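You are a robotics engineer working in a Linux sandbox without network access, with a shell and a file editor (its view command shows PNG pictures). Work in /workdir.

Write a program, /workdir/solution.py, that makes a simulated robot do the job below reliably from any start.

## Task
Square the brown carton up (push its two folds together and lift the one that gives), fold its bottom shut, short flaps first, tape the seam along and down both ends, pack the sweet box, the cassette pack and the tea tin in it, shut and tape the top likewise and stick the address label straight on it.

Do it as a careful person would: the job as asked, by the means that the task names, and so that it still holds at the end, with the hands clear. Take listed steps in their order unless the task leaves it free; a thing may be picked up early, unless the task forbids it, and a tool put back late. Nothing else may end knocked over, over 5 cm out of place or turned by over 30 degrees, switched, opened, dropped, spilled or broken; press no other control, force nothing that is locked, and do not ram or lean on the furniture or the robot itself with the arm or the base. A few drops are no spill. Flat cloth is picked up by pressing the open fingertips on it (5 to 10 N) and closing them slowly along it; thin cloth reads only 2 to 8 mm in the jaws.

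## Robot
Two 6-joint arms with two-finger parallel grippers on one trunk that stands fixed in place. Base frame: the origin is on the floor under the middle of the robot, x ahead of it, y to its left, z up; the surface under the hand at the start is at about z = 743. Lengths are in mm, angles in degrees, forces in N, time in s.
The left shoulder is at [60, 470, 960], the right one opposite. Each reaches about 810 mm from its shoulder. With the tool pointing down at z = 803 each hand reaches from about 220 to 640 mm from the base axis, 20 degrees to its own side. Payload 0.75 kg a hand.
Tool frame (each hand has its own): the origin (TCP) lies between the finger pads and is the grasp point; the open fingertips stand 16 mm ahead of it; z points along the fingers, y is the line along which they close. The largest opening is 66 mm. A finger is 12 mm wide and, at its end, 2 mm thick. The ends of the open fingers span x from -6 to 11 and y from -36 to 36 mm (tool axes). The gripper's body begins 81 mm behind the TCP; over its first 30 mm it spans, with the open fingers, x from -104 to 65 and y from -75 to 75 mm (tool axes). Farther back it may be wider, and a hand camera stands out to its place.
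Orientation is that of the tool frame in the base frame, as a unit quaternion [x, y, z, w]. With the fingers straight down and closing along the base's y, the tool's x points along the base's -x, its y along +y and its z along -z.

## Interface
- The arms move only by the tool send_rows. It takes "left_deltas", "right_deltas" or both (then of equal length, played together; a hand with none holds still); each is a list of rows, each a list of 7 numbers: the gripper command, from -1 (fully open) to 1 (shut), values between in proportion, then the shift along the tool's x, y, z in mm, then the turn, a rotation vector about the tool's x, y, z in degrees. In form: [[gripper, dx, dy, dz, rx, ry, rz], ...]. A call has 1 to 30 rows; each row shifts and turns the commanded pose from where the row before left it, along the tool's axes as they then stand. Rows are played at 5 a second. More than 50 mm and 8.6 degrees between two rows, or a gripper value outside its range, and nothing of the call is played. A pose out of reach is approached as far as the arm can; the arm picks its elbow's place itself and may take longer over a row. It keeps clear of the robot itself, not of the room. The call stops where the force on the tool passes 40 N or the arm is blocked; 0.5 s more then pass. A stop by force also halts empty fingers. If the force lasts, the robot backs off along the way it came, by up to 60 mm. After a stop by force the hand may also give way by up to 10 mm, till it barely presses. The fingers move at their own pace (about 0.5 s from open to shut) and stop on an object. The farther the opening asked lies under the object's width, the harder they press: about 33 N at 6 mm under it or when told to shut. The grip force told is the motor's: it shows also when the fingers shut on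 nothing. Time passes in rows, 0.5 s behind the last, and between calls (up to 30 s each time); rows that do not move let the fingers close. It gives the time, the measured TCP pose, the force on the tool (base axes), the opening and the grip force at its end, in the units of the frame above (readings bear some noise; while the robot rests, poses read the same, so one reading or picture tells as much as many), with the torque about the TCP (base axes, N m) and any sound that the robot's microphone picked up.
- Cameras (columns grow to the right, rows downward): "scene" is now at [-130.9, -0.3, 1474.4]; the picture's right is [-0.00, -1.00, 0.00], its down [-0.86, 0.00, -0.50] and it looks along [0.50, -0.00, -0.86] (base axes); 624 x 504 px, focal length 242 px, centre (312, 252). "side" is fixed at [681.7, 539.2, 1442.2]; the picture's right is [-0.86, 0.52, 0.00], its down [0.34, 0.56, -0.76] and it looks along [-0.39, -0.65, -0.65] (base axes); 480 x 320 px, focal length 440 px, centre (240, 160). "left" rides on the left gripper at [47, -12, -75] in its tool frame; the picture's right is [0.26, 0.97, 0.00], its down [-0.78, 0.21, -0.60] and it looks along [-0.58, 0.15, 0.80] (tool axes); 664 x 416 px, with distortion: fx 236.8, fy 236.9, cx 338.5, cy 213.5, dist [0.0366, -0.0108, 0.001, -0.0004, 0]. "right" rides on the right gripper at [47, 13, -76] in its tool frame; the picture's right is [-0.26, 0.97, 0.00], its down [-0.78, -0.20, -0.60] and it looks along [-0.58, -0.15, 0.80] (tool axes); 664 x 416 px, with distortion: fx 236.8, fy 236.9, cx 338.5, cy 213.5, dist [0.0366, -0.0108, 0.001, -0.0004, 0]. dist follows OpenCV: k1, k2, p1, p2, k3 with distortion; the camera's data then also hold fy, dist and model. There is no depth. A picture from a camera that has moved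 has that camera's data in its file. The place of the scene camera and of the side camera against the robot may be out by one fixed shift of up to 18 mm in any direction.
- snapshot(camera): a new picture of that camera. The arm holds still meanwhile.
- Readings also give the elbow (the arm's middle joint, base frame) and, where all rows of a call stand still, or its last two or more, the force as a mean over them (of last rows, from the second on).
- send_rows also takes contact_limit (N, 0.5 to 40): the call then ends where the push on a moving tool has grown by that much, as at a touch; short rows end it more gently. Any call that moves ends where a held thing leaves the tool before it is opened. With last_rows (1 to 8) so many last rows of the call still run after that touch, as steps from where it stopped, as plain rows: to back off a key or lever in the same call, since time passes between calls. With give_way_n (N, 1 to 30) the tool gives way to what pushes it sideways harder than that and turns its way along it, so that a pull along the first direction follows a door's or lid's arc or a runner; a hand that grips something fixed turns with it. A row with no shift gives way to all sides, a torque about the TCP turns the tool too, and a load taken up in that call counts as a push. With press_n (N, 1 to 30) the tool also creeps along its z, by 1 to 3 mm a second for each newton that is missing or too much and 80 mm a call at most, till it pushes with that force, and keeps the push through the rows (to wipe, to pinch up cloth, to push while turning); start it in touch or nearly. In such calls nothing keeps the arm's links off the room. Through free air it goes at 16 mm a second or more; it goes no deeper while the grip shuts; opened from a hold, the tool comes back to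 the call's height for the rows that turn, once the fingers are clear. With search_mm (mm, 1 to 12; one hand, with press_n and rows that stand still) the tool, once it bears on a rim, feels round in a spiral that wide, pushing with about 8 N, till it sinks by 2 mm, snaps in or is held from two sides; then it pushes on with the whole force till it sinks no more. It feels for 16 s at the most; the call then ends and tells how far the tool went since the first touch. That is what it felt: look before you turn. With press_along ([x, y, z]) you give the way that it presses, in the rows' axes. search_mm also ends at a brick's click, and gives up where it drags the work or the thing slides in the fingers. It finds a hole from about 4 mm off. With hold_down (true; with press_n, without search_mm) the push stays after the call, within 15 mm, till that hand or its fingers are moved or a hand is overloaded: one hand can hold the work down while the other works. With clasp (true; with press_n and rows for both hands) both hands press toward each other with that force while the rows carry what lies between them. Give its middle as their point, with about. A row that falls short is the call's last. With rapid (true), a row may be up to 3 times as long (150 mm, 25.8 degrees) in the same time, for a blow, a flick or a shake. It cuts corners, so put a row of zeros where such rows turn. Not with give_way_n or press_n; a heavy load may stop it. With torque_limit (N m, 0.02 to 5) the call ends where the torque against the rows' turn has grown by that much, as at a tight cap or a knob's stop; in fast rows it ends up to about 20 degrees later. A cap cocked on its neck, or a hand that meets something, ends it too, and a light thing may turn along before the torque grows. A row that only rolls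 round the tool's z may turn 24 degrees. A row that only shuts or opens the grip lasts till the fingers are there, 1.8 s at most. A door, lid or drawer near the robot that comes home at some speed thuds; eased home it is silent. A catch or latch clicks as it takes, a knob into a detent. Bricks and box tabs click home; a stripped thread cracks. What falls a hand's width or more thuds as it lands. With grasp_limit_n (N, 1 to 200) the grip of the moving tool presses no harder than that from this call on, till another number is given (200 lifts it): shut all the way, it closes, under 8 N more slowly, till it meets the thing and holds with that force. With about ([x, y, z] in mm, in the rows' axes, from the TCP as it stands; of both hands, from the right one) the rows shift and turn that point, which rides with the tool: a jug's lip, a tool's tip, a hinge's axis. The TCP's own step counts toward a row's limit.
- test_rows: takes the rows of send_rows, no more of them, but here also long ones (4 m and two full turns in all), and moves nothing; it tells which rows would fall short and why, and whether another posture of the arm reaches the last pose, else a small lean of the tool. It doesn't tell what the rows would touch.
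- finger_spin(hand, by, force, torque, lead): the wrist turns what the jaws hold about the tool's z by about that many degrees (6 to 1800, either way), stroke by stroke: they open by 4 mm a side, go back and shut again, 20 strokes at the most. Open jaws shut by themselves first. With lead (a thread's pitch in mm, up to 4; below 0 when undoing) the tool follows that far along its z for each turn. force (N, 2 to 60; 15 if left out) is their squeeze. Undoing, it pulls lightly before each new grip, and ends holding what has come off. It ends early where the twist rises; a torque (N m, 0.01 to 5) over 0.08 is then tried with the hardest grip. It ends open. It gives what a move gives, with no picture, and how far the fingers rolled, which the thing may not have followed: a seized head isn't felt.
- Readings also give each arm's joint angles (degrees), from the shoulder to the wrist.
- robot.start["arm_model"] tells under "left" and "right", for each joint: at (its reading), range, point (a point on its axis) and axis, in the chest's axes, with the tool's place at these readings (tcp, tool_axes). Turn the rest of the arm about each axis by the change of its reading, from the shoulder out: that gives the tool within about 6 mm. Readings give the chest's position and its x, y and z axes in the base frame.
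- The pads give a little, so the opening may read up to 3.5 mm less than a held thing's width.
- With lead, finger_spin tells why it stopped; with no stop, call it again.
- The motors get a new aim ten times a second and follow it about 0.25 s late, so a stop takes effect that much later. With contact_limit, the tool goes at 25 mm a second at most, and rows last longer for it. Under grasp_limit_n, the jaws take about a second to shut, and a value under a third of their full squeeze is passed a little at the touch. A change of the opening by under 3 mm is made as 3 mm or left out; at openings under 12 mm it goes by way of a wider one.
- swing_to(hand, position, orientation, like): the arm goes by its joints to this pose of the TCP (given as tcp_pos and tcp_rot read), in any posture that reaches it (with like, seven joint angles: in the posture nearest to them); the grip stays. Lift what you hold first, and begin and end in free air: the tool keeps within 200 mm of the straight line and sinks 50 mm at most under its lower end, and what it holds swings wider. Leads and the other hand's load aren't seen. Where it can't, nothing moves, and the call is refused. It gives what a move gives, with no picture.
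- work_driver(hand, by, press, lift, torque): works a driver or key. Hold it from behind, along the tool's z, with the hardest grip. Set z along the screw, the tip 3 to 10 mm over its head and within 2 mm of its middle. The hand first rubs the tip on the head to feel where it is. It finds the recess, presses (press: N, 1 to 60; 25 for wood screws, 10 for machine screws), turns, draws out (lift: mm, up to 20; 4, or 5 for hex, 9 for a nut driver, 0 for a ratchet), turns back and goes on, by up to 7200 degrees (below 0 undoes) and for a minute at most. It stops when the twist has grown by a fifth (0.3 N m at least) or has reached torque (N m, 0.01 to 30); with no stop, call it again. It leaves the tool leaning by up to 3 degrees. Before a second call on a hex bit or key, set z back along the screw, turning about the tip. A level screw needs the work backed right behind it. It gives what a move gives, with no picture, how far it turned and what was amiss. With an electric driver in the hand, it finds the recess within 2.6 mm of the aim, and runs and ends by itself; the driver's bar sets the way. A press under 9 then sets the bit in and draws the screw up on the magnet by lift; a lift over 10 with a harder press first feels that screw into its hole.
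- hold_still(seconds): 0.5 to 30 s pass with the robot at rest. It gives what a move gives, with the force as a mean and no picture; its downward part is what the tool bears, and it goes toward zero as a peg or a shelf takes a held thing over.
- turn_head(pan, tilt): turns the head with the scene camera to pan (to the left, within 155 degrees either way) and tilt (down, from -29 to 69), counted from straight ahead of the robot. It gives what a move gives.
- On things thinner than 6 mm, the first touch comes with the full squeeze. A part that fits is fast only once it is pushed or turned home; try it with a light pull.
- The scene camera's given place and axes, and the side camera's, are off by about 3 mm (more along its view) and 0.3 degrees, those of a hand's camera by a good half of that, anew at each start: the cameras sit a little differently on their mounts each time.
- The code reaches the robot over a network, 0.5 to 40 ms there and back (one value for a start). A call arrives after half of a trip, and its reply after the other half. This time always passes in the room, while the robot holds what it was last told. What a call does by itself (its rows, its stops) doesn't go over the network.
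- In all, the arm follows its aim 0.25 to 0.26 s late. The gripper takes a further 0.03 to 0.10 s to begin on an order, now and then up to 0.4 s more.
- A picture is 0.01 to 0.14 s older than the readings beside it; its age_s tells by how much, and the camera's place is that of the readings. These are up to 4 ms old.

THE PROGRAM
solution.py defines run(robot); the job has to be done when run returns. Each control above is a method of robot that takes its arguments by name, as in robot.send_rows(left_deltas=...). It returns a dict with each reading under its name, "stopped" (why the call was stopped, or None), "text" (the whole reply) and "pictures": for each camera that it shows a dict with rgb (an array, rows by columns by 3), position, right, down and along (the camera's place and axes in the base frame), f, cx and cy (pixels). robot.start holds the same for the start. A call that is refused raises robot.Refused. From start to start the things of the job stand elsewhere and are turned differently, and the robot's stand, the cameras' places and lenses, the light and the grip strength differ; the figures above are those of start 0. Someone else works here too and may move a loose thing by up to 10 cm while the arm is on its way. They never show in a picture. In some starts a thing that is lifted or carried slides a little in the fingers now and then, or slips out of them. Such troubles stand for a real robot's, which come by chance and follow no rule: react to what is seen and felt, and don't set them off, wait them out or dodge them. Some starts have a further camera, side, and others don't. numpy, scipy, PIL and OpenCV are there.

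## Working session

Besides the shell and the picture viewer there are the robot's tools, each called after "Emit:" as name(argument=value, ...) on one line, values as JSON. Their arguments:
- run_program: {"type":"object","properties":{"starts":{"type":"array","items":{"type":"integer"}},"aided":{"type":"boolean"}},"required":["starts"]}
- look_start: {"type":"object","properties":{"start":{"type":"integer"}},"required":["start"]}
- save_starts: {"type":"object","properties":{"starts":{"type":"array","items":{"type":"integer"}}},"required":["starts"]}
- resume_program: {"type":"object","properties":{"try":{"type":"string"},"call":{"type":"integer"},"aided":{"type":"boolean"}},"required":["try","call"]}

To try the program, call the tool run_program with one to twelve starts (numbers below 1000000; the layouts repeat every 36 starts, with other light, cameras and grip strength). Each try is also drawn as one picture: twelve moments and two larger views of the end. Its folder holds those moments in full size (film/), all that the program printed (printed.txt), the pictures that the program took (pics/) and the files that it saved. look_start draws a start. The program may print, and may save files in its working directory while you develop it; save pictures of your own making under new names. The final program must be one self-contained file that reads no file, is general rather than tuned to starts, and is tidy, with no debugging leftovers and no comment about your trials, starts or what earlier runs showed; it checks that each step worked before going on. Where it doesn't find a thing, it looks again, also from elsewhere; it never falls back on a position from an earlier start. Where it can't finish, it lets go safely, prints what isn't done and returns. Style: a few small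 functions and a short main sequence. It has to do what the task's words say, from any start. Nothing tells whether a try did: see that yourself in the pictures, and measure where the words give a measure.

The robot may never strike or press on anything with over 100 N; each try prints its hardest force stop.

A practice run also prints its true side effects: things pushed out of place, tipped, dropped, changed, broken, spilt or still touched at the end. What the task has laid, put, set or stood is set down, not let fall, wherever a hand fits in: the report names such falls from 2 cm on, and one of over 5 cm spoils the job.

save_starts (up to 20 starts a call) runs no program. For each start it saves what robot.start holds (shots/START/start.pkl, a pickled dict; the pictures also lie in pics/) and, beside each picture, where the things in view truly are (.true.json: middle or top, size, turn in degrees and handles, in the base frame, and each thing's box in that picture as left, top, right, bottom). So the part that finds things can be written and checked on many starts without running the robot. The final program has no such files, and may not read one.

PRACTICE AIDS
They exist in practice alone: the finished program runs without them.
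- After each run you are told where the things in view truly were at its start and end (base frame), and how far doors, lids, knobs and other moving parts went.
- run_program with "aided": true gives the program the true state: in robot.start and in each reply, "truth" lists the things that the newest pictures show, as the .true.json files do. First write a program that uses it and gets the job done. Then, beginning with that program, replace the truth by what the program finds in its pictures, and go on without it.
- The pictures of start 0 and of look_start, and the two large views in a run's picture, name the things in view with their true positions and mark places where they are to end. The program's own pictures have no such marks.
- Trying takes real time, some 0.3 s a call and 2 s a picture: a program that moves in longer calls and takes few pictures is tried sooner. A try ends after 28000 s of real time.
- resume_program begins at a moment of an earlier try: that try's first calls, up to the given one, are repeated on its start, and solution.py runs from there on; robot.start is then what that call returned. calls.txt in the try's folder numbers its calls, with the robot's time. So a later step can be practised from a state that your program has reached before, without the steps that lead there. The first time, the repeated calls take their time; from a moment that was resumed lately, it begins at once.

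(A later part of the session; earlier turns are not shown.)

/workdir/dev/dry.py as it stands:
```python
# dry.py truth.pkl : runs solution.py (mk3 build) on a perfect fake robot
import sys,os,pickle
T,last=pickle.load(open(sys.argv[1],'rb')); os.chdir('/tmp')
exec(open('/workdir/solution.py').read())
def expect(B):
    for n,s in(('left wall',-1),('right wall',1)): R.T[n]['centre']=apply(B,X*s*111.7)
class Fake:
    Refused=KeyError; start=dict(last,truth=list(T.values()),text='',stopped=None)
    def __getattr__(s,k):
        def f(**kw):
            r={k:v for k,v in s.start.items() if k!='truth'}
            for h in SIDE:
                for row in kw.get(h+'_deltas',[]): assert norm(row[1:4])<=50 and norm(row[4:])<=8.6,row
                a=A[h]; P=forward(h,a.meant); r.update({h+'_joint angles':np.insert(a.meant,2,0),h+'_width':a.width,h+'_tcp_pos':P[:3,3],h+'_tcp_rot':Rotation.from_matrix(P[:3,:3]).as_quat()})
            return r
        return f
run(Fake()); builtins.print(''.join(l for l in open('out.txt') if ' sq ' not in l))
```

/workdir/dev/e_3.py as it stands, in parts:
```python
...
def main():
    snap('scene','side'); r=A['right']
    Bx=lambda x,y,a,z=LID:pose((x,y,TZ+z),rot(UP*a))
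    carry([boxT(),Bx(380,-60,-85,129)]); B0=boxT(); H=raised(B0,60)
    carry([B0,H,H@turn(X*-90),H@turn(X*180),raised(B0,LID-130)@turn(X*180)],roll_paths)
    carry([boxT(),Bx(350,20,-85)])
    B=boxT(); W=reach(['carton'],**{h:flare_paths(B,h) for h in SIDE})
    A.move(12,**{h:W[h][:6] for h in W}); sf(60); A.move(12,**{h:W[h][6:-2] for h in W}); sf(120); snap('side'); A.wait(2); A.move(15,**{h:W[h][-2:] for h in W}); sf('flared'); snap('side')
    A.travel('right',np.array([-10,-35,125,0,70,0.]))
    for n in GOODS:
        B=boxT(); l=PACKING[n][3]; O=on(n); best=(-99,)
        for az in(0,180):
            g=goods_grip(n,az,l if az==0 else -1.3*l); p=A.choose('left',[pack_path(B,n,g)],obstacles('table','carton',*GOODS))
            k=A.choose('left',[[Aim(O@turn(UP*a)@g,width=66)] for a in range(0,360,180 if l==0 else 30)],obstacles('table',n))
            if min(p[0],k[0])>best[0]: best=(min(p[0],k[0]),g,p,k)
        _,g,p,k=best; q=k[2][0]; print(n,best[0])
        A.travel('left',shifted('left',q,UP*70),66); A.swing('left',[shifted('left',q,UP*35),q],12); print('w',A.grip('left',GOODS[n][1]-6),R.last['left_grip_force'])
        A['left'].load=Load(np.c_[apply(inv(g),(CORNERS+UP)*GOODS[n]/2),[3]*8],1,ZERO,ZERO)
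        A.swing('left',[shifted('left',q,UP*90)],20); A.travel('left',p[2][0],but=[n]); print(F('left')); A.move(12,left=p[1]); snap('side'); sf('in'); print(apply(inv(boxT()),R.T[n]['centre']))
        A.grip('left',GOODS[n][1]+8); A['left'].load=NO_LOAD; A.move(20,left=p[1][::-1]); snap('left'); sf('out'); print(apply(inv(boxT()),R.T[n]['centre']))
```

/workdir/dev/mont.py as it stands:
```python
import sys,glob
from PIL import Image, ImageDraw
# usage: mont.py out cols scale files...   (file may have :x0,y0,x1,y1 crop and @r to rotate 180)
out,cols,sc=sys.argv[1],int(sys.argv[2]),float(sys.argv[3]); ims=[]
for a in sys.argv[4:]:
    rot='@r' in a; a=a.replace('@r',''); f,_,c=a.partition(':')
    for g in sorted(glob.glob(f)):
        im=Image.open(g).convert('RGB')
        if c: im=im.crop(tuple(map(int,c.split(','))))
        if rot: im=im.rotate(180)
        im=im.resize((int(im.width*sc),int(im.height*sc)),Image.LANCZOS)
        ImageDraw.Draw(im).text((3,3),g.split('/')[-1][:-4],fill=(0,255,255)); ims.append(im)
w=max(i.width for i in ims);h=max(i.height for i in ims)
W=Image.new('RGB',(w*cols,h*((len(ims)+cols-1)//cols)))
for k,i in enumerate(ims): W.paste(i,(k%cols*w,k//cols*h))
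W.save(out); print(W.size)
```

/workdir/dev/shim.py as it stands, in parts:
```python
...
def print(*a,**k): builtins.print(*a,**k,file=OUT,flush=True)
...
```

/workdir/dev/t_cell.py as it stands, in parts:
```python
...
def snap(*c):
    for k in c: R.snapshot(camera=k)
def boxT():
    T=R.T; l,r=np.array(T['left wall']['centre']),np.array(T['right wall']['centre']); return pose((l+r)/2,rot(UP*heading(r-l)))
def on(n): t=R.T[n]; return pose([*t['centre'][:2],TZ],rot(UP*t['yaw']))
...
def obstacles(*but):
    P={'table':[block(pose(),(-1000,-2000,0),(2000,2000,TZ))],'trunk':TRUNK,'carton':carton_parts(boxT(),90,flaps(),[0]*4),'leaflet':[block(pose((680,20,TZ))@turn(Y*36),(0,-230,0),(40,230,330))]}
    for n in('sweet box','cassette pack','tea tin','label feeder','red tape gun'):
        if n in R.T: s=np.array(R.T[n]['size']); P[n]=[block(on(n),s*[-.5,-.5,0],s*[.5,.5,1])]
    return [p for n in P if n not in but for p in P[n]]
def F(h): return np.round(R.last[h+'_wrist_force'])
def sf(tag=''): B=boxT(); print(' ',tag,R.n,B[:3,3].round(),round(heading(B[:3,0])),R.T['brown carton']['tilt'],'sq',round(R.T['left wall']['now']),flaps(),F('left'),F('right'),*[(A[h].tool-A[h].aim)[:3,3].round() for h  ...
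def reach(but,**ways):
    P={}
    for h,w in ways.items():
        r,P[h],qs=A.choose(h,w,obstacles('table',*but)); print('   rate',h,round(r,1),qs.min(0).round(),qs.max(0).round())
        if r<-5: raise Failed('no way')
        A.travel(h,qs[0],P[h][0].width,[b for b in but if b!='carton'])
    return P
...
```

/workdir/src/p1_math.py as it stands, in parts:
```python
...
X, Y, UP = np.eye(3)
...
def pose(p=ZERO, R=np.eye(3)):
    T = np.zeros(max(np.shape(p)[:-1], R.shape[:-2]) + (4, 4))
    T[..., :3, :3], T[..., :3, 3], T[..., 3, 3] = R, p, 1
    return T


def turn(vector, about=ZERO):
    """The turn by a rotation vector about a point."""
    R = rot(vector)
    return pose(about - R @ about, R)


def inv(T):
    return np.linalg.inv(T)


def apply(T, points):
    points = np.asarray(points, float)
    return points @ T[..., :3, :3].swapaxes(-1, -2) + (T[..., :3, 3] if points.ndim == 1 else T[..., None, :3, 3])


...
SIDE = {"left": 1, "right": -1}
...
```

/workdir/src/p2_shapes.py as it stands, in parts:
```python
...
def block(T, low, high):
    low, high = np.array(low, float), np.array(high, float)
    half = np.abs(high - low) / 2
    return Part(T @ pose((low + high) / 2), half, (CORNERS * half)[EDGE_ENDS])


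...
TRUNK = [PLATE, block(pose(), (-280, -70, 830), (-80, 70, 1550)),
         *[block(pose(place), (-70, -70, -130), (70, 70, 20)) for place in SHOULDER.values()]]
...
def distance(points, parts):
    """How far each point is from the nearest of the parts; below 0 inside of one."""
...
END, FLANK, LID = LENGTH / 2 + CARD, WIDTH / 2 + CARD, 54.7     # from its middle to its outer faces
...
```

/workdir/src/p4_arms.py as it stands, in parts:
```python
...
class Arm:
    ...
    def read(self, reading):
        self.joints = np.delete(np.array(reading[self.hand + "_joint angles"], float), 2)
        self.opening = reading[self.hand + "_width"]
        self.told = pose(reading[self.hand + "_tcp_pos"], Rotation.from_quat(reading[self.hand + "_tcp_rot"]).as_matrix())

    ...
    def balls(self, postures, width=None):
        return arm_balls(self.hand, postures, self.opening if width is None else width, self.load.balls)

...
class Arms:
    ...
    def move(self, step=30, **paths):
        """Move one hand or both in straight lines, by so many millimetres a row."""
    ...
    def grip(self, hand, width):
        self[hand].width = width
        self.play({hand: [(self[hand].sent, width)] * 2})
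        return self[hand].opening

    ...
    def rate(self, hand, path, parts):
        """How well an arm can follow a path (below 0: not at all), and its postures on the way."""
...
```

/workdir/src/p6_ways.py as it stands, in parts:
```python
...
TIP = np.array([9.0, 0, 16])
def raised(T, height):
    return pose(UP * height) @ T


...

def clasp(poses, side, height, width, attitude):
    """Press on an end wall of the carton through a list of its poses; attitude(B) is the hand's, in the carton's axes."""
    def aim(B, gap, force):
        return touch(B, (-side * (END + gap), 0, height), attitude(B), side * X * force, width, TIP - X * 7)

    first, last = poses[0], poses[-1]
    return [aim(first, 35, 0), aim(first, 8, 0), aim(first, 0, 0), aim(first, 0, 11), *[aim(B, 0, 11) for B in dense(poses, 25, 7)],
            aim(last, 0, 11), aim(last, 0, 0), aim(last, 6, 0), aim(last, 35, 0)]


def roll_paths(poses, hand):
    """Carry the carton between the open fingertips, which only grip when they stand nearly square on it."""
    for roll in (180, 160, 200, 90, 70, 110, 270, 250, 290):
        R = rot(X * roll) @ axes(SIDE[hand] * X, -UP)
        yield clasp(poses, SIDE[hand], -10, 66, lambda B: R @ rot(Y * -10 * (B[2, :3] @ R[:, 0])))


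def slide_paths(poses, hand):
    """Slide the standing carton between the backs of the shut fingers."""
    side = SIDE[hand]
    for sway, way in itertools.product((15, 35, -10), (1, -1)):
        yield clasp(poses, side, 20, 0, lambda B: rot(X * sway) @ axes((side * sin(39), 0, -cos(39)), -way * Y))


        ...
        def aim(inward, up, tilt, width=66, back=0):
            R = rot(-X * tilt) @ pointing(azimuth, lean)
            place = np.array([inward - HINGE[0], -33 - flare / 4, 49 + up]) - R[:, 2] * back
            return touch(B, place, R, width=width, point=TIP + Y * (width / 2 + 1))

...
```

```bash
cd /workdir && python3 - <<'E'
s=open('src/p6_ways.py').read()
s=s.replace("for roll in (180, 160, 200, 90, 70, 110, 270, 250, 290):","for roll in (180, 165, 195, 150, 210):").replace("SIDE[hand], -10, 66","SIDE[hand], -22, 66")
open('src/p6_ways.py','w').write(s)
E
sed -i 's/Bx(380,-60,-85,129)/Bx(380,-30,-88,129)/' dev/e_3.py; ./mk3 dev/e_3.py; ls /tmp/truth.pkl; timeout 200 python3 dev/dry.py runs/059*/truth.pkl
```

```text
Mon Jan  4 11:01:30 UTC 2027
/tmp/truth.pkl
   rate left 10.5 [ 39.   9. 113. -55.  10. -12.] [ 63.  14. 121.  57.  24. 138.]
   rate right 11.4 [ 19.   8.  85.  46.  30. -37.] [ 33.  31. 123.  60.  67. -21.]
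   rate left 11.3 [  24.   19.  114.  -74.  -76. -143.] [ 33.  44. 128. -56. -61.  55.]
   rate right -1.3 [  13.   18.  113.  -87.  -83. -126.] [ 21.  46. 130. -70. -70.  71.]
   rate left 11.0 [ 37.  13. 116. -96. -20. 114.] [ 43.  24. 136. -72. -17. 142.]
   rate right 11.2 [ 28.  19. 118.  82.  23. -53.] [ 41.  23. 126.  83.  29. -43.]
   rate left 11.7 [ 39.  25.  68.  22.  48. -62.] [ 45.  43.  82.  29.  61. -48.]
   rate right 11.7 [ 57.  17.  83.  21.  28. -56.] [ 65.  24. 105.  32.  55. -45.]
sweet box 12.0
w 38 0.1
[ 2. -4. -4.]
[-388.6  124.3  -36.7]
[-388.6  124.3  -36.7]
cassette pack 12.0
w 30 0.1
[ 2. -4. -4.]
[-383.6  -12.6  -19.7]
[-383.6  -12.6  -19.7]
tea tin 11.714543489613257
w 48 0.1
[ 2. -4. -4.]
[-148.9  248.9  -19.7]
[-148.9  248.9  -19.7]
cpu 1.47371912
```

Emit:
resume_program(try="054_start11", call=155, aided=true)

```text
start 11: the program ran to its end; ended at 305 s after 17 calls; force stops 0; side effects: carton left is still touched; picture: runs/060_start11/film.png
truly, at the start (base frame, mm): brown carton middle [380.0, 9.0, 745.0], turned -91.0 degrees; sweet box middle [442.0, 231.0, 761.0], turned -141.0 degrees; brown carton inside top [333.0, 9.0, 821.0], turned -91.0 degrees; cassette pack middle [306.0, 297.0, 778.0], turned -71.0 degrees; tea tin middle [585.0, 190.0, 778.0], turned 13.0 degrees; address label middle [552.0, 307.0, 818.0], turned -89.0 degrees; brown carton front bottom flap middle [289.0, 10.0, 745.0], turned to 0.0 degrees (shut 90.0, open 0.0); label feeder middle [590.0, 308.0, 780.0], turned -89.0 degrees; brown carton left bottom flap middle [293.0, 45.0, 751.0], turned to 0.0 degrees (shut 90.0, open 0.0); brown carton back bottom flap middle [287.0, -140.0, 754.0], turned to 0.0 degrees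 (shut 90.0, open 0.0); brown carton left wall middle [381.0, 44.0, 751.0], turned to 2.0 degrees (shut 90.0, open 0.0); brown carton back wall middle [378.0, -141.0, 754.0], turned to 178.0 degrees (shut 90.0, open 0.0); brown carton left top flap middle [468.0, 43.0, 751.0], turned to 0.0 degrees (shut 90.0, open 0.0); brown carton front top flap middle [472.0, 8.0, 745.0], turned to 0.0 degrees (shut 90.0, open 0.0); brown carton back top flap middle [470.0, -142.0, 754.0], turned to 0.0 degrees (shut 90.0, open 0.0)
truly, at the end (base frame, mm): brown carton middle [303.0, 2.0, 882.0], turned -87.0 degrees; sweet box middle [440.0, 418.0, 761.0], turned -180.0 degrees; brown carton inside top [380.0, 11.0, 928.0], turned -87.0 degrees; cassette pack middle [304.0, 401.0, 778.0], turned -90.0 degrees; tea tin middle [585.0, 190.0, 778.0], turned 13.0 degrees; address label middle [552.0, 307.0, 818.0], turned -89.0 degrees; brown carton left wall middle [373.0, 114.0, 871.0], turned to 87.4 degrees (shut 90.0, open 0.0); brown carton left bottom flap middle [374.0, 81.0, 924.0], turned to 90.0 degrees (shut 90.0, open 0.0); brown carton right wall middle [386.0, -108.0, 892.0], turned to 87.4 degrees (shut 90.0, open 0.0); brown carton right top flap middle [386.0, -117.0, 805.0], turned to 0.0 degrees (shut 90.0, open 0.0); brown carton right bottom flap middle [386.0, -65.0, 938.0], turned to 90.0 degrees (shut 90.0, open 0.0); brown carton front bottom flap middle [341.0, 9.0, 934.0], turned to 90.2 degrees (shut 90.0, open 0.0); brown carton back bottom flap middle [418.0, 7.0, 934.0], turned to 90.3 degrees (shut 90.0, open 0.0); brown carton back wall middle [457.0, 4.0, 882.0], turned to 92.6 degrees (shut 90.0, open 0.0); brown carton front top flap middle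 [303.0, -7.0, 791.0], turned to -0.0 degrees (shut 90.0, open 0.0); red tape gun middle [502.0, -338.0, 772.0], turned 28.0 degrees
truly, parts that move: brown carton front bottom flap turns from 90 (shut) to 0 (open) degrees: 0 at the start, 0 to 90.3 on the way, 90.2 at the end; brown carton left bottom flap turns from 90 (shut) to 0 (open) degrees: 0 at the start, 0 to 90.1 on the way, 90 at the end; brown carton back bottom flap turns from 90 (shut) to 0 (open) degrees: 0 at the start, 0 to 90.3 on the way, 90.3 at the end; brown carton left wall turns from 90 (shut) to 0 (open) degrees: 2 at the start, 2 to 87.4 on the way, 87.4 at the end; brown carton back wall turns from 90 (shut) to 0 (open) degrees: 178 at the start, 92.6 to 178 on the way, 92.6 at the end; brown carton left top flap turns from 90 (shut) to 0 (open) degrees: 0 at the start, 0 to 0 on the way, -0 at the end; brown carton front top flap turns from 90 (shut) to 0 (open) degrees: 0 at the start, 0 to 0.5 on the way, -0 at the end; brown carton back top flap turns from 90 (shut) to 0 (open) degrees: 0 at the start, 0 to 0 on the way, 0 at the end
```

```bash
cd /workdir && SKIP=scene ./last 4 0.8 12
```

```text
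runs/060_start11 171 305.4 s snapshot
 rate left 1.1 [39 10 89 -53 11 -12] [83 28 119 57 54 164]
 rate right 10.9 [18 4 64 51 15 -84] [39 45 134 114 82 -66]
 clasp 10 [381 -80 872] -31 90 sq 87 [90, 90, 90, 90] [-12 12 0] [18 -3 0] [-1 -1 -1] [-1 -0 -6]
 down 13 [381 -32 876] -86 90 sq 87 [90, 90, 90, 90] [-5 16 1] [6 -10 -3] [-1 -0 -0] [3 -0 1]
 free 15 [380 3 882] -87 90 sq 87 [90, 90, 90, 90] [5 -4 -2] [4 3 -2] [-0 -0 -2] [-1 3 3]
 rate left 10.6 [19 14 120 -76 -78 -145] [29 41 133 -58 -63 55]
(**kw); s.note(rep)
 ~~~~~~~~~~~~~~^^^^^^
 ~~~~~~~~~~~~^^
Refused: it found no way there; nothing moved

cpu 0.18116115
(1536, 256)
```

View /workdir/v/a.png

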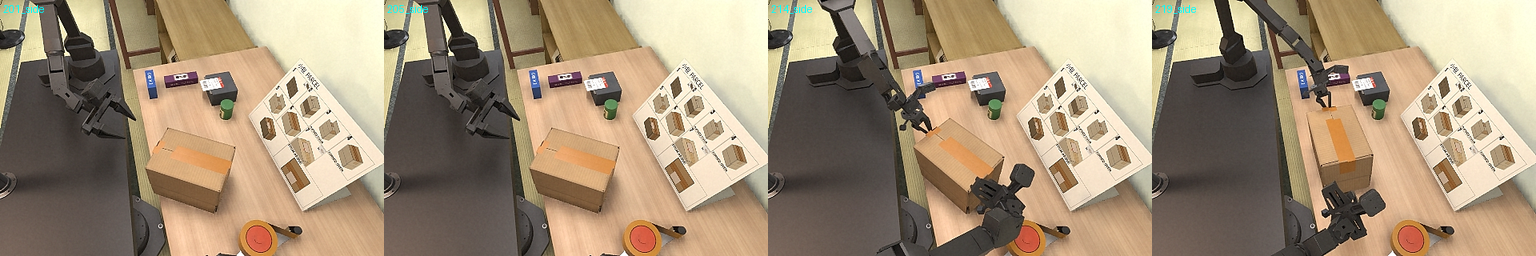

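```bash
cd /workdir && R=runs/060_start11; ls $R $R/film $R/pics | head -50; python3 dev/mont.py v/a.png 2 4 $R/pics/214_side.png:120,100,320,260 $R/pics/218_side.png:120,70,320,230; tail -12 $R/calls.txt | cut -c1-200
```

```text
runs/060_start11:
calls.txt
film
film.png
out.txt
pics
printed.txt
solution.py
truth.pkl

runs/060_start11/film:
00_280s.png
01_280s.png
02_282s.png
03_282s.png
04_282s.png
05_297s.png
06_297s.png
07_305s.png
08_305s.png
09_305s.png
10_305s.png
11_305s.png

runs/060_start11/pics:
201_side.json
201_side.png
204_scene.json
204_scene.png
205_side.json
205_side.png
214_side.json
214_side.png
217_scene.json
217_scene.png
219_side.json
219_side.png
(1600, 640)
160 284.7 s send_rows
161 286.1 s send_rows
162 292.9 s send_rows
163 294.2 s send_rows
164 295.6 s send_rows
165 297.4 s send_rows
166 299.8 s send_rows
167 299.8 s snapshot
168 303.8 s send_rows
169 305.3 s send_rows
170 305.4 s snapshot
171 305.4 s snapshot
```

View /workdir/runs/060_start11/film.png

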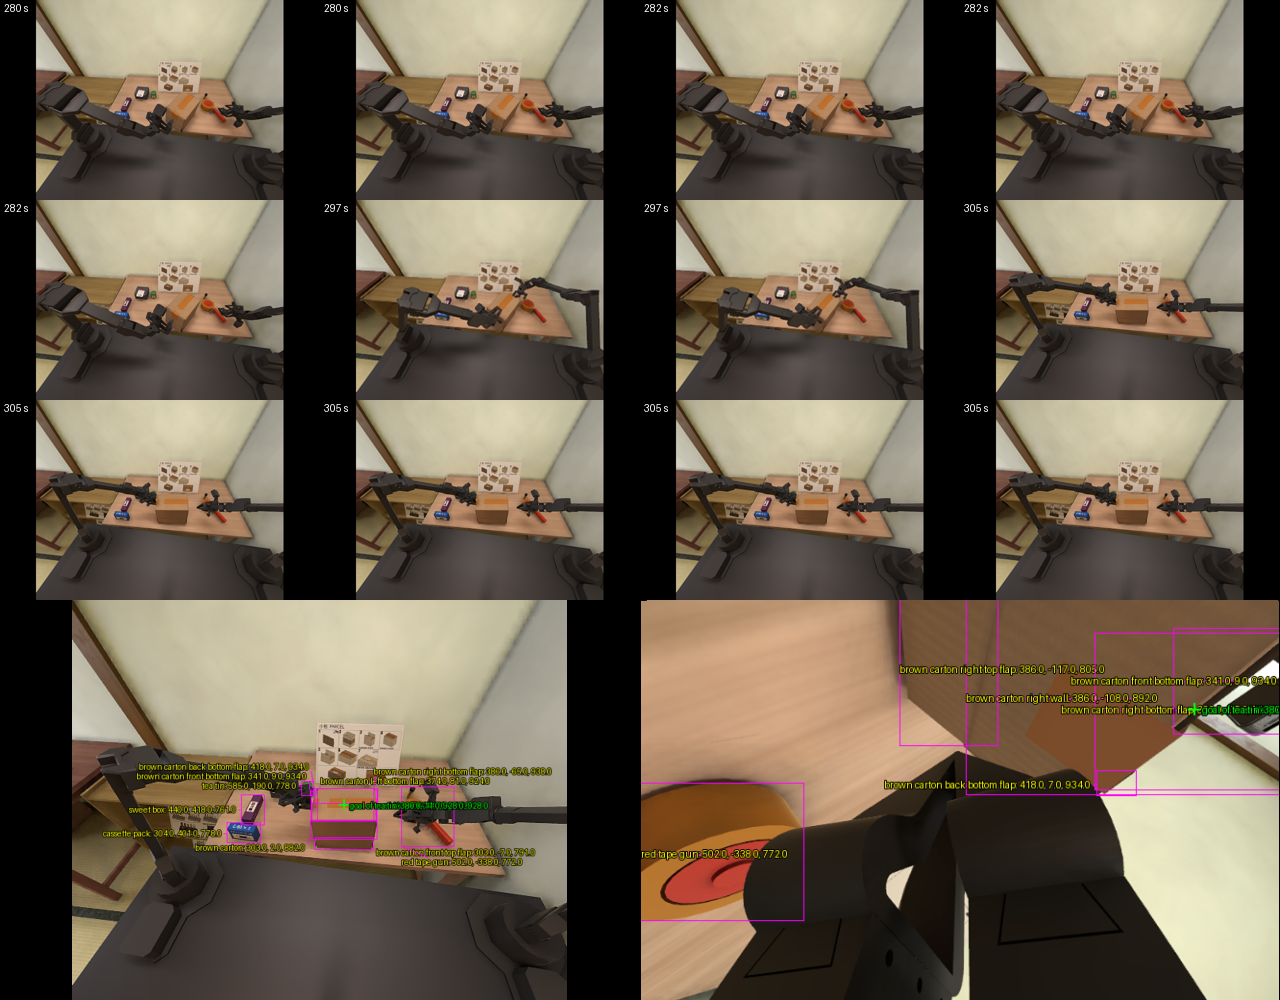

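```bash
cd /workdir && R=runs/060_start11; python3 dev/mont.py v/a.png 3 5 $R/pics/205_side.png:170,140,270,230 $R/pics/214_side.png:160,120,260,210 $R/pics/219_side.png:170,80,270,170
```

```text
(1500, 450)
```

View /workdir/v/a.png

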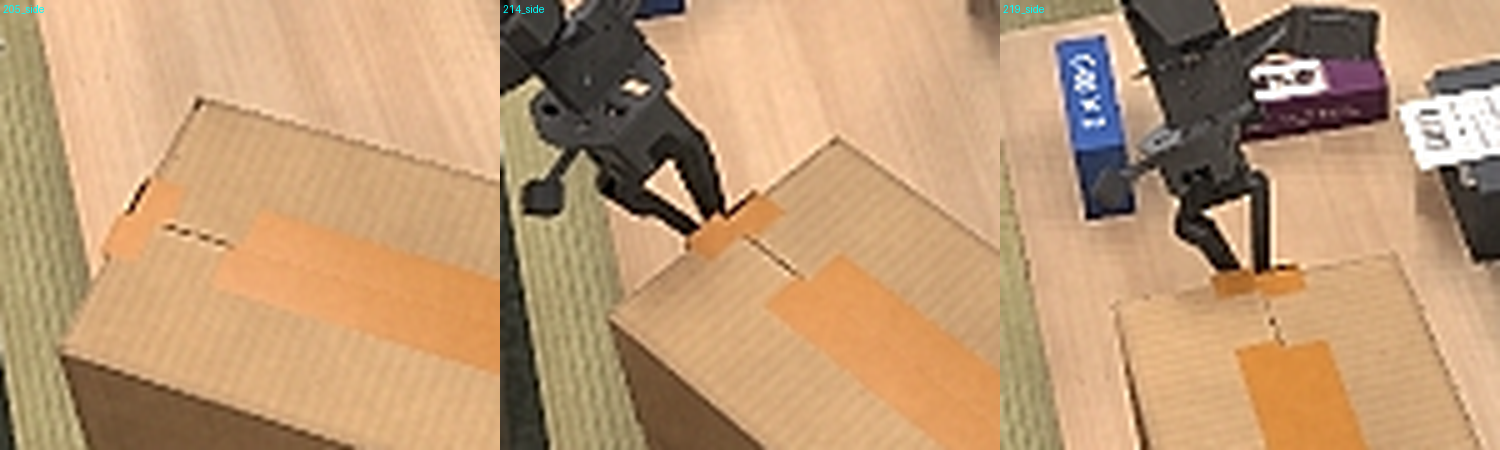

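```bash
cd /workdir && cat > dev/e_4.py <<'E'
def main():
    snap('scene','left'); l=A['left']; B=boxT(); sf('start')
    def tip(h): return apply(inv(boxT())@A[h].tool,[2,0,16]).round(1)
    print(tip('left'))
    T=l.aim
    A.grip('left',30); sf('open'); print(tip('left')); snap('left')
    A.grip('left',0)
    for a in(15,30):
        A.move(8,left=[T@turn(Y*a,TIP-7*X)]); sf(a); print(tip('left'))
    A.move(8,left=[T,pose(Y*25)@T]); sf('back'); print(tip('left')); snap('left')
    if tip('left')[0]>-END-8: return
    for f in(4,6,8,11,14):
        B=boxT(); P=[B,pose((20,-20,0))@B@turn(UP*12),B]
        W=reach(['carton'],**{h:slide_paths(P,h) for h in SIDE}); W={h:[a._replace(force=a.force*f/11) for a in W[h]] for h in W}
        A.move(12,**{h:W[h][:4] for h in W}); sf(f); print(tip('left'),tip('right'))
        A.move(25,**{h:W[h][4:-3] for h in W}); sf('down');print(tip('left'),tip('right')); A.move(12,**{h:W[h][-3:] for h in W}); sf('free'); print(tip('left'),tip('right'))
        if tip('left')[0]>-END-8 or tip('right')[0]<END+8: break
    snap('left','right')
E
./mk3 dev/e_4.py;  timeout 200 python3 dev/dry.py runs/060*/truth.pkl | tail -5
```

```text
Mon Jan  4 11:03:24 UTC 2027
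[-113.5   -0.    20. ] [113.5  -0.   20. ]
[-113.5   -0.    20. ] [113.5   0.   20. ]
[-148.5    0.    20. ] [148.5  -0.   20. ]
cpu 0.27014214
```

Emit:
resume_program(try="060_start11", call=171, aided=true)

```text
start 11: the program ran to its end; ended at 316 s after 11 calls; force stops 0; side effects: carton left is still touched; picture: runs/061_start11/film.png
truly, at the start (base frame, mm): brown carton middle [380.0, 9.0, 745.0], turned -91.0 degrees; sweet box middle [442.0, 231.0, 761.0], turned -141.0 degrees; brown carton inside top [333.0, 9.0, 821.0], turned -91.0 degrees; cassette pack middle [306.0, 297.0, 778.0], turned -71.0 degrees; tea tin middle [585.0, 190.0, 778.0], turned 13.0 degrees; address label middle [552.0, 307.0, 818.0], turned -89.0 degrees; brown carton front bottom flap middle [289.0, 10.0, 745.0], turned to 0.0 degrees (shut 90.0, open 0.0); label feeder middle [590.0, 308.0, 780.0], turned -89.0 degrees; brown carton left bottom flap middle [293.0, 45.0, 751.0], turned to 0.0 degrees (shut 90.0, open 0.0); brown carton back bottom flap middle [287.0, -140.0, 754.0], turned to 0.0 degrees (shut 90.0, open 0.0); brown carton left wall middle [381.0, 44.0, 751.0], turned to 2.0 degrees (shut 90.0, open 0.0); brown carton back wall middle [378.0, -141.0, 754.0], turned to 178.0 degrees (shut 90.0, open 0.0); brown carton left top flap middle [468.0, 43.0, 751.0], turned to 0.0 degrees (shut 90.0, open 0.0); brown carton front top flap middle [472.0, 8.0, 745.0], turned to 0.0 degrees (shut 90.0, open 0.0); brown carton back top flap middle [470.0, -142.0, 754.0], turned to 0.0 degrees (shut 90.0, open 0.0)
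truly, at the end (base frame, mm): brown carton middle [302.0, 26.0, 887.0], turned -86.0 degrees; sweet box middle [440.0, 418.0, 761.0], turned -180.0 degrees; brown carton inside top [379.0, 38.0, 933.0], turned -86.0 degrees; cassette pack middle [304.0, 401.0, 778.0], turned -90.0 degrees; tea tin middle [585.0, 190.0, 778.0], turned 13.0 degrees; address label middle [552.0, 307.0, 818.0], turned -89.0 degrees; brown carton left wall middle [373.0, 138.0, 870.0], turned to 87.4 degrees (shut 90.0, open 0.0); brown carton left bottom flap middle [373.0, 107.0, 924.0], turned to 90.0 degrees (shut 90.0, open 0.0); brown carton right wall middle [386.0, -83.0, 904.0], turned to 87.4 degrees (shut 90.0, open 0.0); brown carton left top flap middle [373.0, 124.0, 783.0], turned to -0.0 degrees (shut 90.0, open 0.0); brown carton right top flap middle [386.0, -96.0, 817.0], turned to 0.0 degrees (shut 90.0, open 0.0); brown carton front bottom flap middle [340.0, 36.0, 939.0], turned to 90.2 degrees (shut 90.0, open 0.0); brown carton back bottom flap middle [418.0, 35.0, 939.0], turned to 90.3 degrees (shut 90.0, open 0.0); brown carton back wall middle [456.0, 29.0, 887.0], turned to 92.6 degrees (shut 90.0, open 0.0); brown carton right bottom flap middle [385.0, -38.0, 947.0], turned to 90.0 degrees (shut 90.0, open 0.0); brown carton front top flap middle [303.0, 12.0, 796.0], turned to 0.4 degrees (shut 90.0, open 0.0)
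truly, parts that move: brown carton front bottom flap turns from 90 (shut) to 0 (open) degrees: 0 at the start, 0 to 90.3 on the way, 90.2 at the end; brown carton left bottom flap turns from 90 (shut) to 0 (open) degrees: 0 at the start, 0 to 90.1 on the way, 90 at the end; brown carton back bottom flap turns from 90 (shut) to 0 (open) degrees: 0 at the start, 0 to 90.3 on the way, 90.3 at the end; brown carton left wall turns from 90 (shut) to 0 (open) degrees: 2 at the start, 2 to 87.4 on the way, 87.4 at the end; brown carton back wall turns from 90 (shut) to 0 (open) degrees: 178 at the start, 92.6 to 178 on the way, 92.6 at the end; brown carton left top flap turns from 90 (shut) to 0 (open) degrees: 0 at the start, 0 to 0 on the way, -0 at the end; brown carton front top flap turns from 90 (shut) to 0 (open) degrees: 0 at the start, -0.5 to 0.5 on the way, 0.4 at the end; brown carton back top flap turns from 90 (shut) to 0 (open) degrees: 0 at the start, 0 to 0 on the way, 0 at the end
```

```bash
cd /workdir && SKIP=scene ./last 3 0.7 6
```

```text
runs/061_start11 182 316.1 s snapshot
 start 4 [382 4 877] -85 90 sq 87 [90, 90, 90, 90] [-1 0 4] [0 -0 1] [-0 0 -1] [-1 0 -1]
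[-114.9 1.6 13.8]
 open 5 [382 -6 876] -85 90 sq 87 [90, 90, 90, 90] [0 1 1] [-1 -0 1] [-1 1 -2] [-1 0 -1]
[-125.1 4.4 13.5]
 15 8 [366 6 872] -94 90 sq 87 [90, 90, 90, 90] [-4 5 4] [-1 -0 2] [0 2 -1] [-1 0 -1]
[-114.6 1.1 18.4]
 30 9 [348 9 872] -103 90 sq 87 [90, 90, 90, 90] [-4 4 4] [1 -0 1] [0 2 -1] [-1 0 -1]
[-114 0.7 18.3]
 back 10 [380 28 887] -87 90 sq 87 [90, 90, 90, 90] [4 -3 2] [-0 -1 1] [-1 -0 -0] [-1 0 -1]
[-115.4 1.2 4 ]
cpu 0.07771456900000001
(1392, 582)
```

View /workdir/v/a.png

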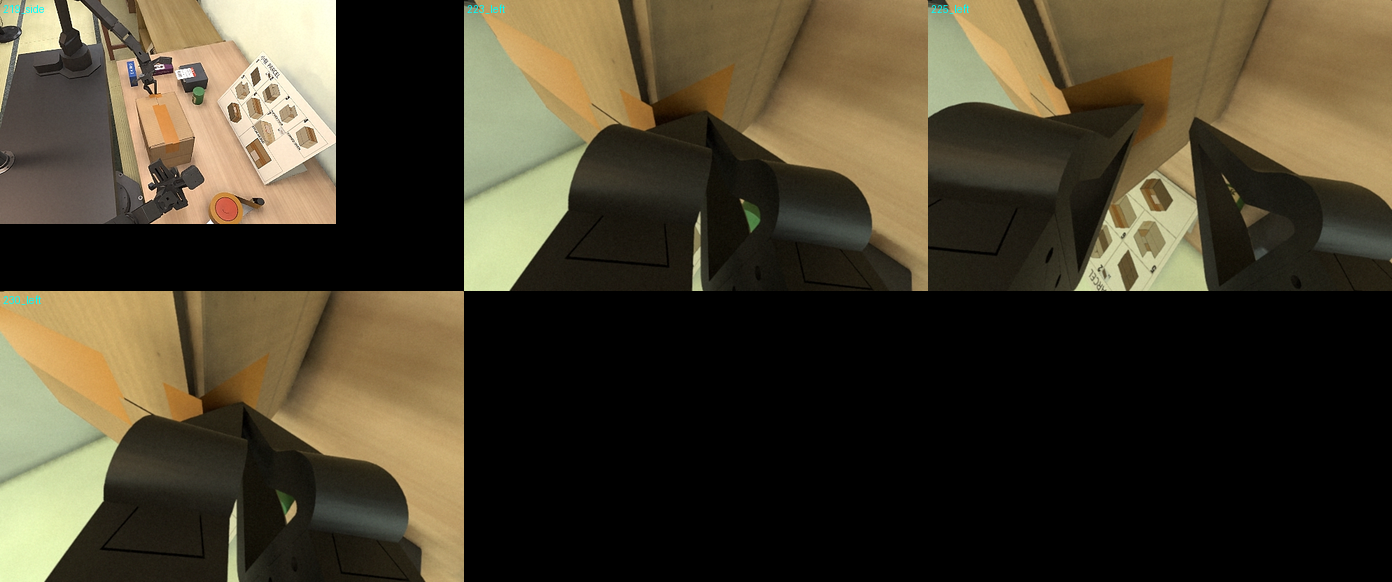

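```bash
cd /workdir && python3 - <<'E'
s=open('src/p6_ways.py').read()
s=s.replace("def clasp(poses, side, height, width, attitude):","def clasp(poses, side, spot, width, attitude):").replace("(-side * (END + gap), 0, height)","(-side * (END + gap), *spot)")
s=s.replace("SIDE[hand], -22, 66","SIDE[hand], (0, -22), 66").replace("side, 20, 0,","side, (-52, 20), 0,")
open('src/p6_ways.py','w').write(s)
E
./mk3 dev/e_3.py; timeout 200 python3 dev/dry.py runs/059*/truth.pkl | head -8
```

```text
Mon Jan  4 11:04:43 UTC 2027
   rate left 9.7 [ 45.   5. 112. -57.   9. -11.] [ 72.  15. 127.  60.  25. 147.]
   rate right 11.4 [ 18.   0. 100.  47.  26. -43.] [ 39.  22. 133.  64.  64. -22.]
   rate left 11.3 [  24.   19.  114.  -74.  -76. -143.] [ 33.  44. 128. -56. -61.  55.]
   rate right -1.3 [  13.   18.  113.  -87.  -83. -126.] [ 21.  46. 130. -70. -70.  71.]
   rate left 11.2 [ 45.   9. 124. -76. -18. 100.] [ 50.  20. 143. -49. -14. 127.]
   rate right 11.2 [ 33.  14. 127. -84. -26. 117.] [ 47.  18. 136. -82. -20. 126.]
   rate left 11.7 [ 39.  25.  68.  22.  48. -62.] [ 45.  43.  82.  29.  61. -48.]
   rate right 11.7 [ 57.  17.  83.  21.  28. -56.] [ 65.  24. 105.  32.  55. -45.]
```

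Emit:
resume_program(try="054_start11", call=155, aided=true)

```text
start 11: the program ran to its end; ended at 324 s after 22 calls; force stops 0; side effects: none; picture: runs/062_start11/film.png
truly, at the start (base frame, mm): brown carton middle [380.0, 9.0, 745.0], turned -91.0 degrees; sweet box middle [442.0, 231.0, 761.0], turned -141.0 degrees; brown carton inside top [333.0, 9.0, 821.0], turned -91.0 degrees; cassette pack middle [306.0, 297.0, 778.0], turned -71.0 degrees; tea tin middle [585.0, 190.0, 778.0], turned 13.0 degrees; address label middle [552.0, 307.0, 818.0], turned -89.0 degrees; brown carton front bottom flap middle [289.0, 10.0, 745.0], turned to 0.0 degrees (shut 90.0, open 0.0); label feeder middle [590.0, 308.0, 780.0], turned -89.0 degrees; brown carton left bottom flap middle [293.0, 45.0, 751.0], turned to 0.0 degrees (shut 90.0, open 0.0); brown carton back bottom flap middle [287.0, -140.0, 754.0], turned to 0.0 degrees (shut 90.0, open 0.0); brown carton left wall middle [381.0, 44.0, 751.0], turned to 2.0 degrees (shut 90.0, open 0.0); brown carton back wall middle [378.0, -141.0, 754.0], turned to 178.0 degrees (shut 90.0, open 0.0); brown carton left top flap middle [468.0, 43.0, 751.0], turned to 0.0 degrees (shut 90.0, open 0.0); brown carton front top flap middle [472.0, 8.0, 745.0], turned to 0.0 degrees (shut 90.0, open 0.0); brown carton back top flap middle [470.0, -142.0, 754.0], turned to 0.0 degrees (shut 90.0, open 0.0)
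truly, at the end (base frame, mm): brown carton middle [301.0, -32.0, 872.0], turned -86.0 degrees; sweet box middle [440.0, 418.0, 761.0], turned -180.0 degrees; brown carton inside top [377.0, -27.0, 919.0], turned -86.0 degrees; cassette pack middle [304.0, 401.0, 778.0], turned -90.0 degrees; tea tin middle [585.0, 190.0, 778.0], turned 13.0 degrees; address label middle [552.0, 307.0, 818.0], turned -89.0 degrees; brown carton left wall middle [371.0, 81.0, 872.0], turned to 87.4 degrees (shut 90.0, open 0.0); brown carton right wall middle [385.0, -142.0, 872.0], turned to 87.4 degrees (shut 90.0, open 0.0); brown carton right bottom flap middle [384.0, -104.0, 921.0], turned to 90.0 degrees (shut 90.0, open 0.0); brown carton left bottom flap middle [371.0, 43.0, 921.0], turned to 90.0 degrees (shut 90.0, open 0.0); brown carton right top flap middle [385.0, -142.0, 784.0], turned to -0.0 degrees (shut 90.0, open 0.0); brown carton front bottom flap middle [339.0, -30.0, 925.0], turned to 90.2 degrees (shut 90.0, open 0.0); brown carton back bottom flap middle [416.0, -31.0, 925.0], turned to 90.3 degrees (shut 90.0, open 0.0); brown carton back wall middle [455.0, -29.0, 872.0], turned to 92.6 degrees (shut 90.0, open 0.0); brown carton front top flap middle [301.0, -32.0, 781.0], turned to 0.5 degrees (shut 90.0, open 0.0); red tape gun middle [502.0, -338.0, 772.0], turned 28.0 degrees
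truly, parts that move: brown carton front bottom flap turns from 90 (shut) to 0 (open) degrees: 0 at the start, 0 to 90.3 on the way, 90.2 at the end; brown carton left bottom flap turns from 90 (shut) to 0 (open) degrees: 0 at the start, 0 to 90.1 on the way, 90 at the end; brown carton back bottom flap turns from 90 (shut) to 0 (open) degrees: 0 at the start, 0 to 90.3 on the way, 90.3 at the end; brown carton left wall turns from 90 (shut) to 0 (open) degrees: 2 at the start, 2 to 87.4 on the way, 87.4 at the end; brown carton back wall turns from 90 (shut) to 0 (open) degrees: 178 at the start, 92.6 to 178 on the way, 92.6 at the end; brown carton left top flap turns from 90 (shut) to 0 (open) degrees: 0 at the start, 0 to 0 on the way, -0 at the end; brown carton front top flap turns from 90 (shut) to 0 (open) degrees: 0 at the start, 0 to 0.5 on the way, 0.5 at the end; brown carton back top flap turns from 90 (shut) to 0 (open) degrees: 0 at the start, 0 to 0 on the way, 0 at the end
```

```bash
cd /workdir && SKIP=scene ./last 4 0.8 12
```

```text
runs/062_start11 177 324.4 s snapshot
 rate left 8.3 [53 3 62 4 -79 -34] [90 46 135 128 -8 39]
 rate right 11.4 [18 0 62 37 26 -51] [39 44 133 64 93 -22]
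 clasp 12 [383 -78 872] -31 90 sq 87 [90, 90, 90, 90] [-10 14 0] [15 -3 -0] [-1 0 -3] [1 2 -5]
 down 15 [383 -32 876] -86 93 sq 87 [90, 90, 90, 90] [2 8 -1] [5 -11 -2] [0 -1 -1] [5 -0 2]
 free 17 [378 -30 872] -86 90 sq 87 [90, 90, 90, 90] [3 -4 -1] [4 4 -1] [-1 -3 0] [1 3 4]
 rate left 7.5 [24 18 115 -72 -76 -130] [35 45 130 -52 -60 68]
 rate right -8.3 [13 19 118 -85 -83 -173] [20 43 127 -73 -71 24]
^^^^^^^^^^^^^^^^^^^^^^^^^^^^^^^^^^^^^^^^^^^^^^^^^^^^^^^^^^^^^^^^
 File "solution.py", line 639, in carry
 W=reach([carton],**{h:paths(P,h) for h in SIDE})
 File "solution.py", line 622, in reach
 if r<-5: raise Failed(no way)
 ^^^^^^^^^^^^^^^^^^^^^^
<run_path>.Failed: no way

cpu 0.49579619999999996
(1536, 256)
```

View /workdir/v/a.png

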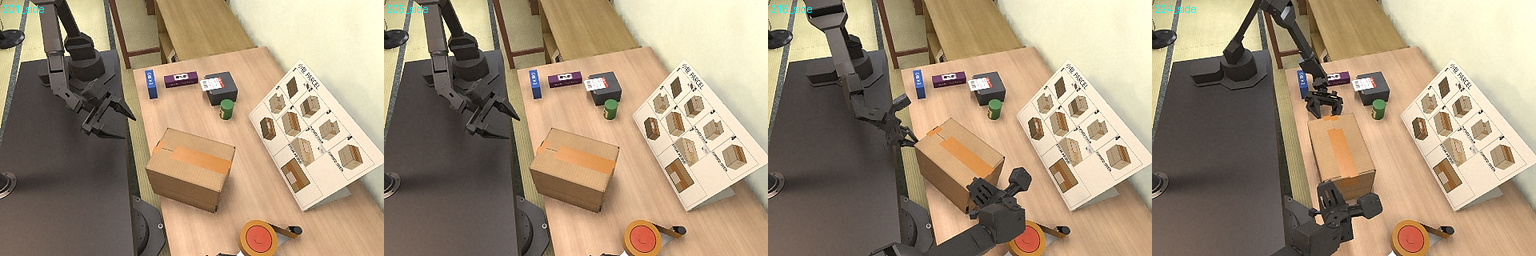

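```bash
cd /workdir && cat > dev/e_4.py <<'E'
def main():
    B0=boxT(); H=raised(B0,60); P=[B0,H,H@turn(X*-90),H@turn(X*180),raised(B0,LID-130)@turn(X*180)]
    print(R.T['red tape gun'])
    for but in([],['red tape gun']):
        print([round(A.rate('right',p,obstacles('table','carton',*but))[0]) for p in roll_paths(P,'right')])
    p=next(roll_paths(P,'right')); q=A.rate('right',p,TRUNK)[1]; m,r=A['right'].balls(q); d=distance(m,obstacles('table','carton'))-r; i=np.unravel_index(d.argmin(),d.shape); print(i,d.shape,d[i],m[i],r[i[1]])
E
./mk3 dev/e_4.py;  timeout 200 python3 dev/dry.py runs/062*/truth.pkl | tail -5
```

```text
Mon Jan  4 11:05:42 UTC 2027
[-15, -11, -8, -9, -22]
[9, 11, -8, 11, -22]
(np.int64(0), np.int64(30)) (44, 52) -22.787392270872033 [ 425.1 -333.9  770.1] 0.0
cpu 0.11004437999999994
```

```bash
cd /workdir && python3 - <<'E'
s=open('dev/t_cell.py').read()
s=s.replace("    return [p for n in P if n not in but","    G=on('red tape gun'); P['red tape gun']=[block(G,(-20,-45,0),(88,64,58)),block(G,(-157,-32,0),(-20,-3,44)),block(G,(80,-64,0),(154,-10,58))]\n    return [p for n in P if n not in but")
open('dev/t_cell.py','w').write(s)
s=open('src/p6_ways.py').read()
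s=s.replace("aim(first, 35, 0)","aim(first, 22, 0)").replace("aim(last, 35, 0)","aim(last, 22, 0)")
open('src/p6_ways.py','w').write(s)
E
sed -i 's/Bx(380,-30,-88,129)/Bx(365,5,-90,129)/' dev/e_3.py; ./mk3 dev/e_3.py; timeout 200 python3 dev/dry.py runs/062*/truth.pkl | head -8
```

```text
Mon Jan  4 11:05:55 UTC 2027
   rate left 11.4 [ 42.   1. 122.  50.  15. -19.] [ 51.   8. 132.  64.  21.   4.]
   rate right 11.4 [ 34.   2. 127.  60.  19. -27.] [ 47.   5. 131.  64.  30. -11.]
   rate left 9.7 [  20.   16.  118.  -79.  -80. -144.] [ 27.  43. 132. -62. -66.  54.]
   rate right 11.2 [  22.   17.  118.  -78.  -79. -144.] [ 29.  43. 131. -61. -65.  54.]
   rate left 11.3 [ 42.  10. 131. -73. -20. 100.] [ 50.  16. 141. -49. -15. 118.]
   rate right 11.2 [ 44.  15. 127. -83. -22. 116.] [ 47.  18. 133. -73. -17. 126.]
   rate left 11.7 [ 39.  25.  68.  22.  48. -62.] [ 45.  43.  82.  29.  61. -48.]
   rate right 11.7 [ 57.  17.  83.  21.  28. -56.] [ 65.  24. 105.  32.  55. -45.]
```

Emit:
resume_program(try="062_start11", call=177, aided=true)

```text
start 11: the program ran to its end; ended at 395 s after 43 calls; force stops 0; side effects: carton left is still touched; picture: runs/063_start11/film.png
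truly, at the start (base frame, mm): brown carton middle [380.0, 9.0, 745.0], turned -91.0 degrees; sweet box middle [442.0, 231.0, 761.0], turned -141.0 degrees; brown carton inside top [333.0, 9.0, 821.0], turned -91.0 degrees; cassette pack middle [306.0, 297.0, 778.0], turned -71.0 degrees; tea tin middle [585.0, 190.0, 778.0], turned 13.0 degrees; address label middle [552.0, 307.0, 818.0], turned -89.0 degrees; brown carton front bottom flap middle [289.0, 10.0, 745.0], turned to 0.0 degrees (shut 90.0, open 0.0); label feeder middle [590.0, 308.0, 780.0], turned -89.0 degrees; brown carton left bottom flap middle [293.0, 45.0, 751.0], turned to 0.0 degrees (shut 90.0, open 0.0); brown carton back bottom flap middle [287.0, -140.0, 754.0], turned to 0.0 degrees (shut 90.0, open 0.0); brown carton left wall middle [381.0, 44.0, 751.0], turned to 2.0 degrees (shut 90.0, open 0.0); brown carton back wall middle [378.0, -141.0, 754.0], turned to 178.0 degrees (shut 90.0, open 0.0); brown carton left top flap middle [468.0, 43.0, 751.0], turned to 0.0 degrees (shut 90.0, open 0.0); brown carton front top flap middle [472.0, 8.0, 745.0], turned to 0.0 degrees (shut 90.0, open 0.0); brown carton back top flap middle [470.0, -142.0, 754.0], turned to 0.0 degrees (shut 90.0, open 0.0)
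truly, at the end (base frame, mm): brown carton middle [421.0, 48.0, 798.0], turned -87.0 degrees; sweet box middle [440.0, 418.0, 761.0], turned -180.0 degrees; brown carton inside top [345.0, 44.0, 751.0], turned -87.0 degrees; cassette pack middle [304.0, 401.0, 778.0], turned -90.0 degrees; tea tin middle [585.0, 190.0, 778.0], turned 13.0 degrees; address label middle [552.0, 307.0, 818.0], turned -89.0 degrees; brown carton left wall middle [339.0, 152.0, 798.0], turned to 87.5 degrees (shut 90.0, open 0.0); brown carton left top flap middle [339.0, 152.0, 885.0], turned to -0.0 degrees (shut 90.0, open 0.0); brown carton right wall middle [351.0, -71.0, 798.0], turned to 87.5 degrees (shut 90.0, open 0.0); brown carton right top flap middle [351.0, -71.0, 885.0], turned to 0.4 degrees (shut 90.0, open 0.0); brown carton left bottom flap middle [343.0, 114.0, 749.0], turned to 89.9 degrees (shut 90.0, open 0.0); brown carton right bottom flap middle [347.0, -33.0, 749.0], turned to 89.9 degrees (shut 90.0, open 0.0); brown carton back wall middle [268.0, 33.0, 798.0], turned to 92.5 degrees (shut 90.0, open 0.0); brown carton back top flap middle [269.0, 33.0, 889.0], turned to 0.9 degrees (shut 90.0, open 0.0); brown carton back bottom flap middle [307.0, 35.0, 745.0], turned to 90.2 degrees (shut 90.0, open 0.0); brown carton front bottom flap middle [383.0, 46.0, 745.0], turned to 90.2 degrees (shut 90.0, open 0.0)
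truly, parts that move: brown carton front bottom flap turns from 90 (shut) to 0 (open) degrees: 0 at the start, 0 to 90.3 on the way, 90.2 at the end; brown carton left bottom flap turns from 90 (shut) to 0 (open) degrees: 0 at the start, 0 to 90.1 on the way, 89.9 at the end; brown carton back bottom flap turns from 90 (shut) to 0 (open) degrees: 0 at the start, 0 to 90.3 on the way, 90.2 at the end; brown carton left wall turns from 90 (shut) to 0 (open) degrees: 2 at the start, 2 to 87.5 on the way, 87.5 at the end; brown carton back wall turns from 90 (shut) to 0 (open) degrees: 178 at the start, 92.5 to 178 on the way, 92.5 at the end; brown carton left top flap turns from 90 (shut) to 0 (open) degrees: 0 at the start, 0 to 0 on the way, -0 at the end; brown carton front top flap turns from 90 (shut) to 0 (open) degrees: 0 at the start, 0 to 0.5 on the way, 0.2 at the end; brown carton back top flap turns from 90 (shut) to 0 (open) degrees: 0 at the start, 0 to 0.9 on the way, 0.9 at the end
```

```bash
cd /workdir && SKIP=scene ./last 4 0.7 12
```

```text
runs/063_start11 219 395.0 s snapshot
 rate left 11.4 [42 1 122 50 15 -19] [51 8 132 64 21 4]
 rate right 11.4 [34 2 127 60 19 -27] [47 5 131 64 30 -11]
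 clasp 9 [375 -32 872] -84 90 sq 87 [90, 90, 90, 90] [-5 17 2] [-2 -15 1] [-1 -0 1] [1 0 0]
 down 12 [364 2 872] -88 90 sq 87 [90, 90, 90, 90] [3 8 -2] [-2 -18 0] [-1 -2 0] [2 -2 -1]
 free 14 [362 4 872] -88 90 sq 87 [90, 90, 90, 90] [4 -4 -2] [4 4 -1] [-1 -1 1] [-1 1 1]
 rate left 3.9 [21 15 120 -76 -80 -132] [29 44 135 -57 -64 66]
 rate right 11.2 [21 18 115 -81 -80 -142] [28 44 129 -64 -67 56]
 clasp 22 [364 2 872] -86 90 sq 87 [90, 90, 90, 90] [-8 18 5] [0 -19 3] [-1 -0 -0] [5 -2 1]
 down 27 [370 5 798] -89 90 sq 88 [1, 0, 0, 0] [-4 16 5] [-4 -14 7] [5 1 1] [1 0 4]
 free 29 [370 4 798] -89 90 sq 88 [1, 0, 0, 0] [4 -2 -5] [3 1 -4] [2 -1 -3] [0 -0 -1]
 rate left 11.3 [42 10 131 -74 -20 100] [50 16 141 -49 -15 120]
 rate right 11.2 [43 15 127 -83 -22 119] [47 18 132 -77 -18 126]
 clasp 36 [370 6 798] -90 90 sq 88 [1, 0, 0, 0] [-2 18 4] [-3 -18 4] [2 0 1] [-0 0 0]
 down 39 [352 21 798] -86 90 sq 88 [1, 0, 0, 0] [4 8 -3] [-3 -15 2] [4 -1 2] [-0 -0 -0]
 free 41 [345 40 798] -87 90 sq 88 [1, 0, 0, 0] [3 -5 -3] [3 3 -3] [0 -2 2] [-2 1 -0]
 rate left 11.7 [38 22 72 24 48 -66] [44 41 86 30 61 -52]
(**kw); s.note(rep)
 ~~~~~~~~~~~~~~^^^^^^
 ~~~~~~~~~~~~^^
Refused: it found no way there; nothing moved

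cpu 1.03545942
(1344, 448)
```

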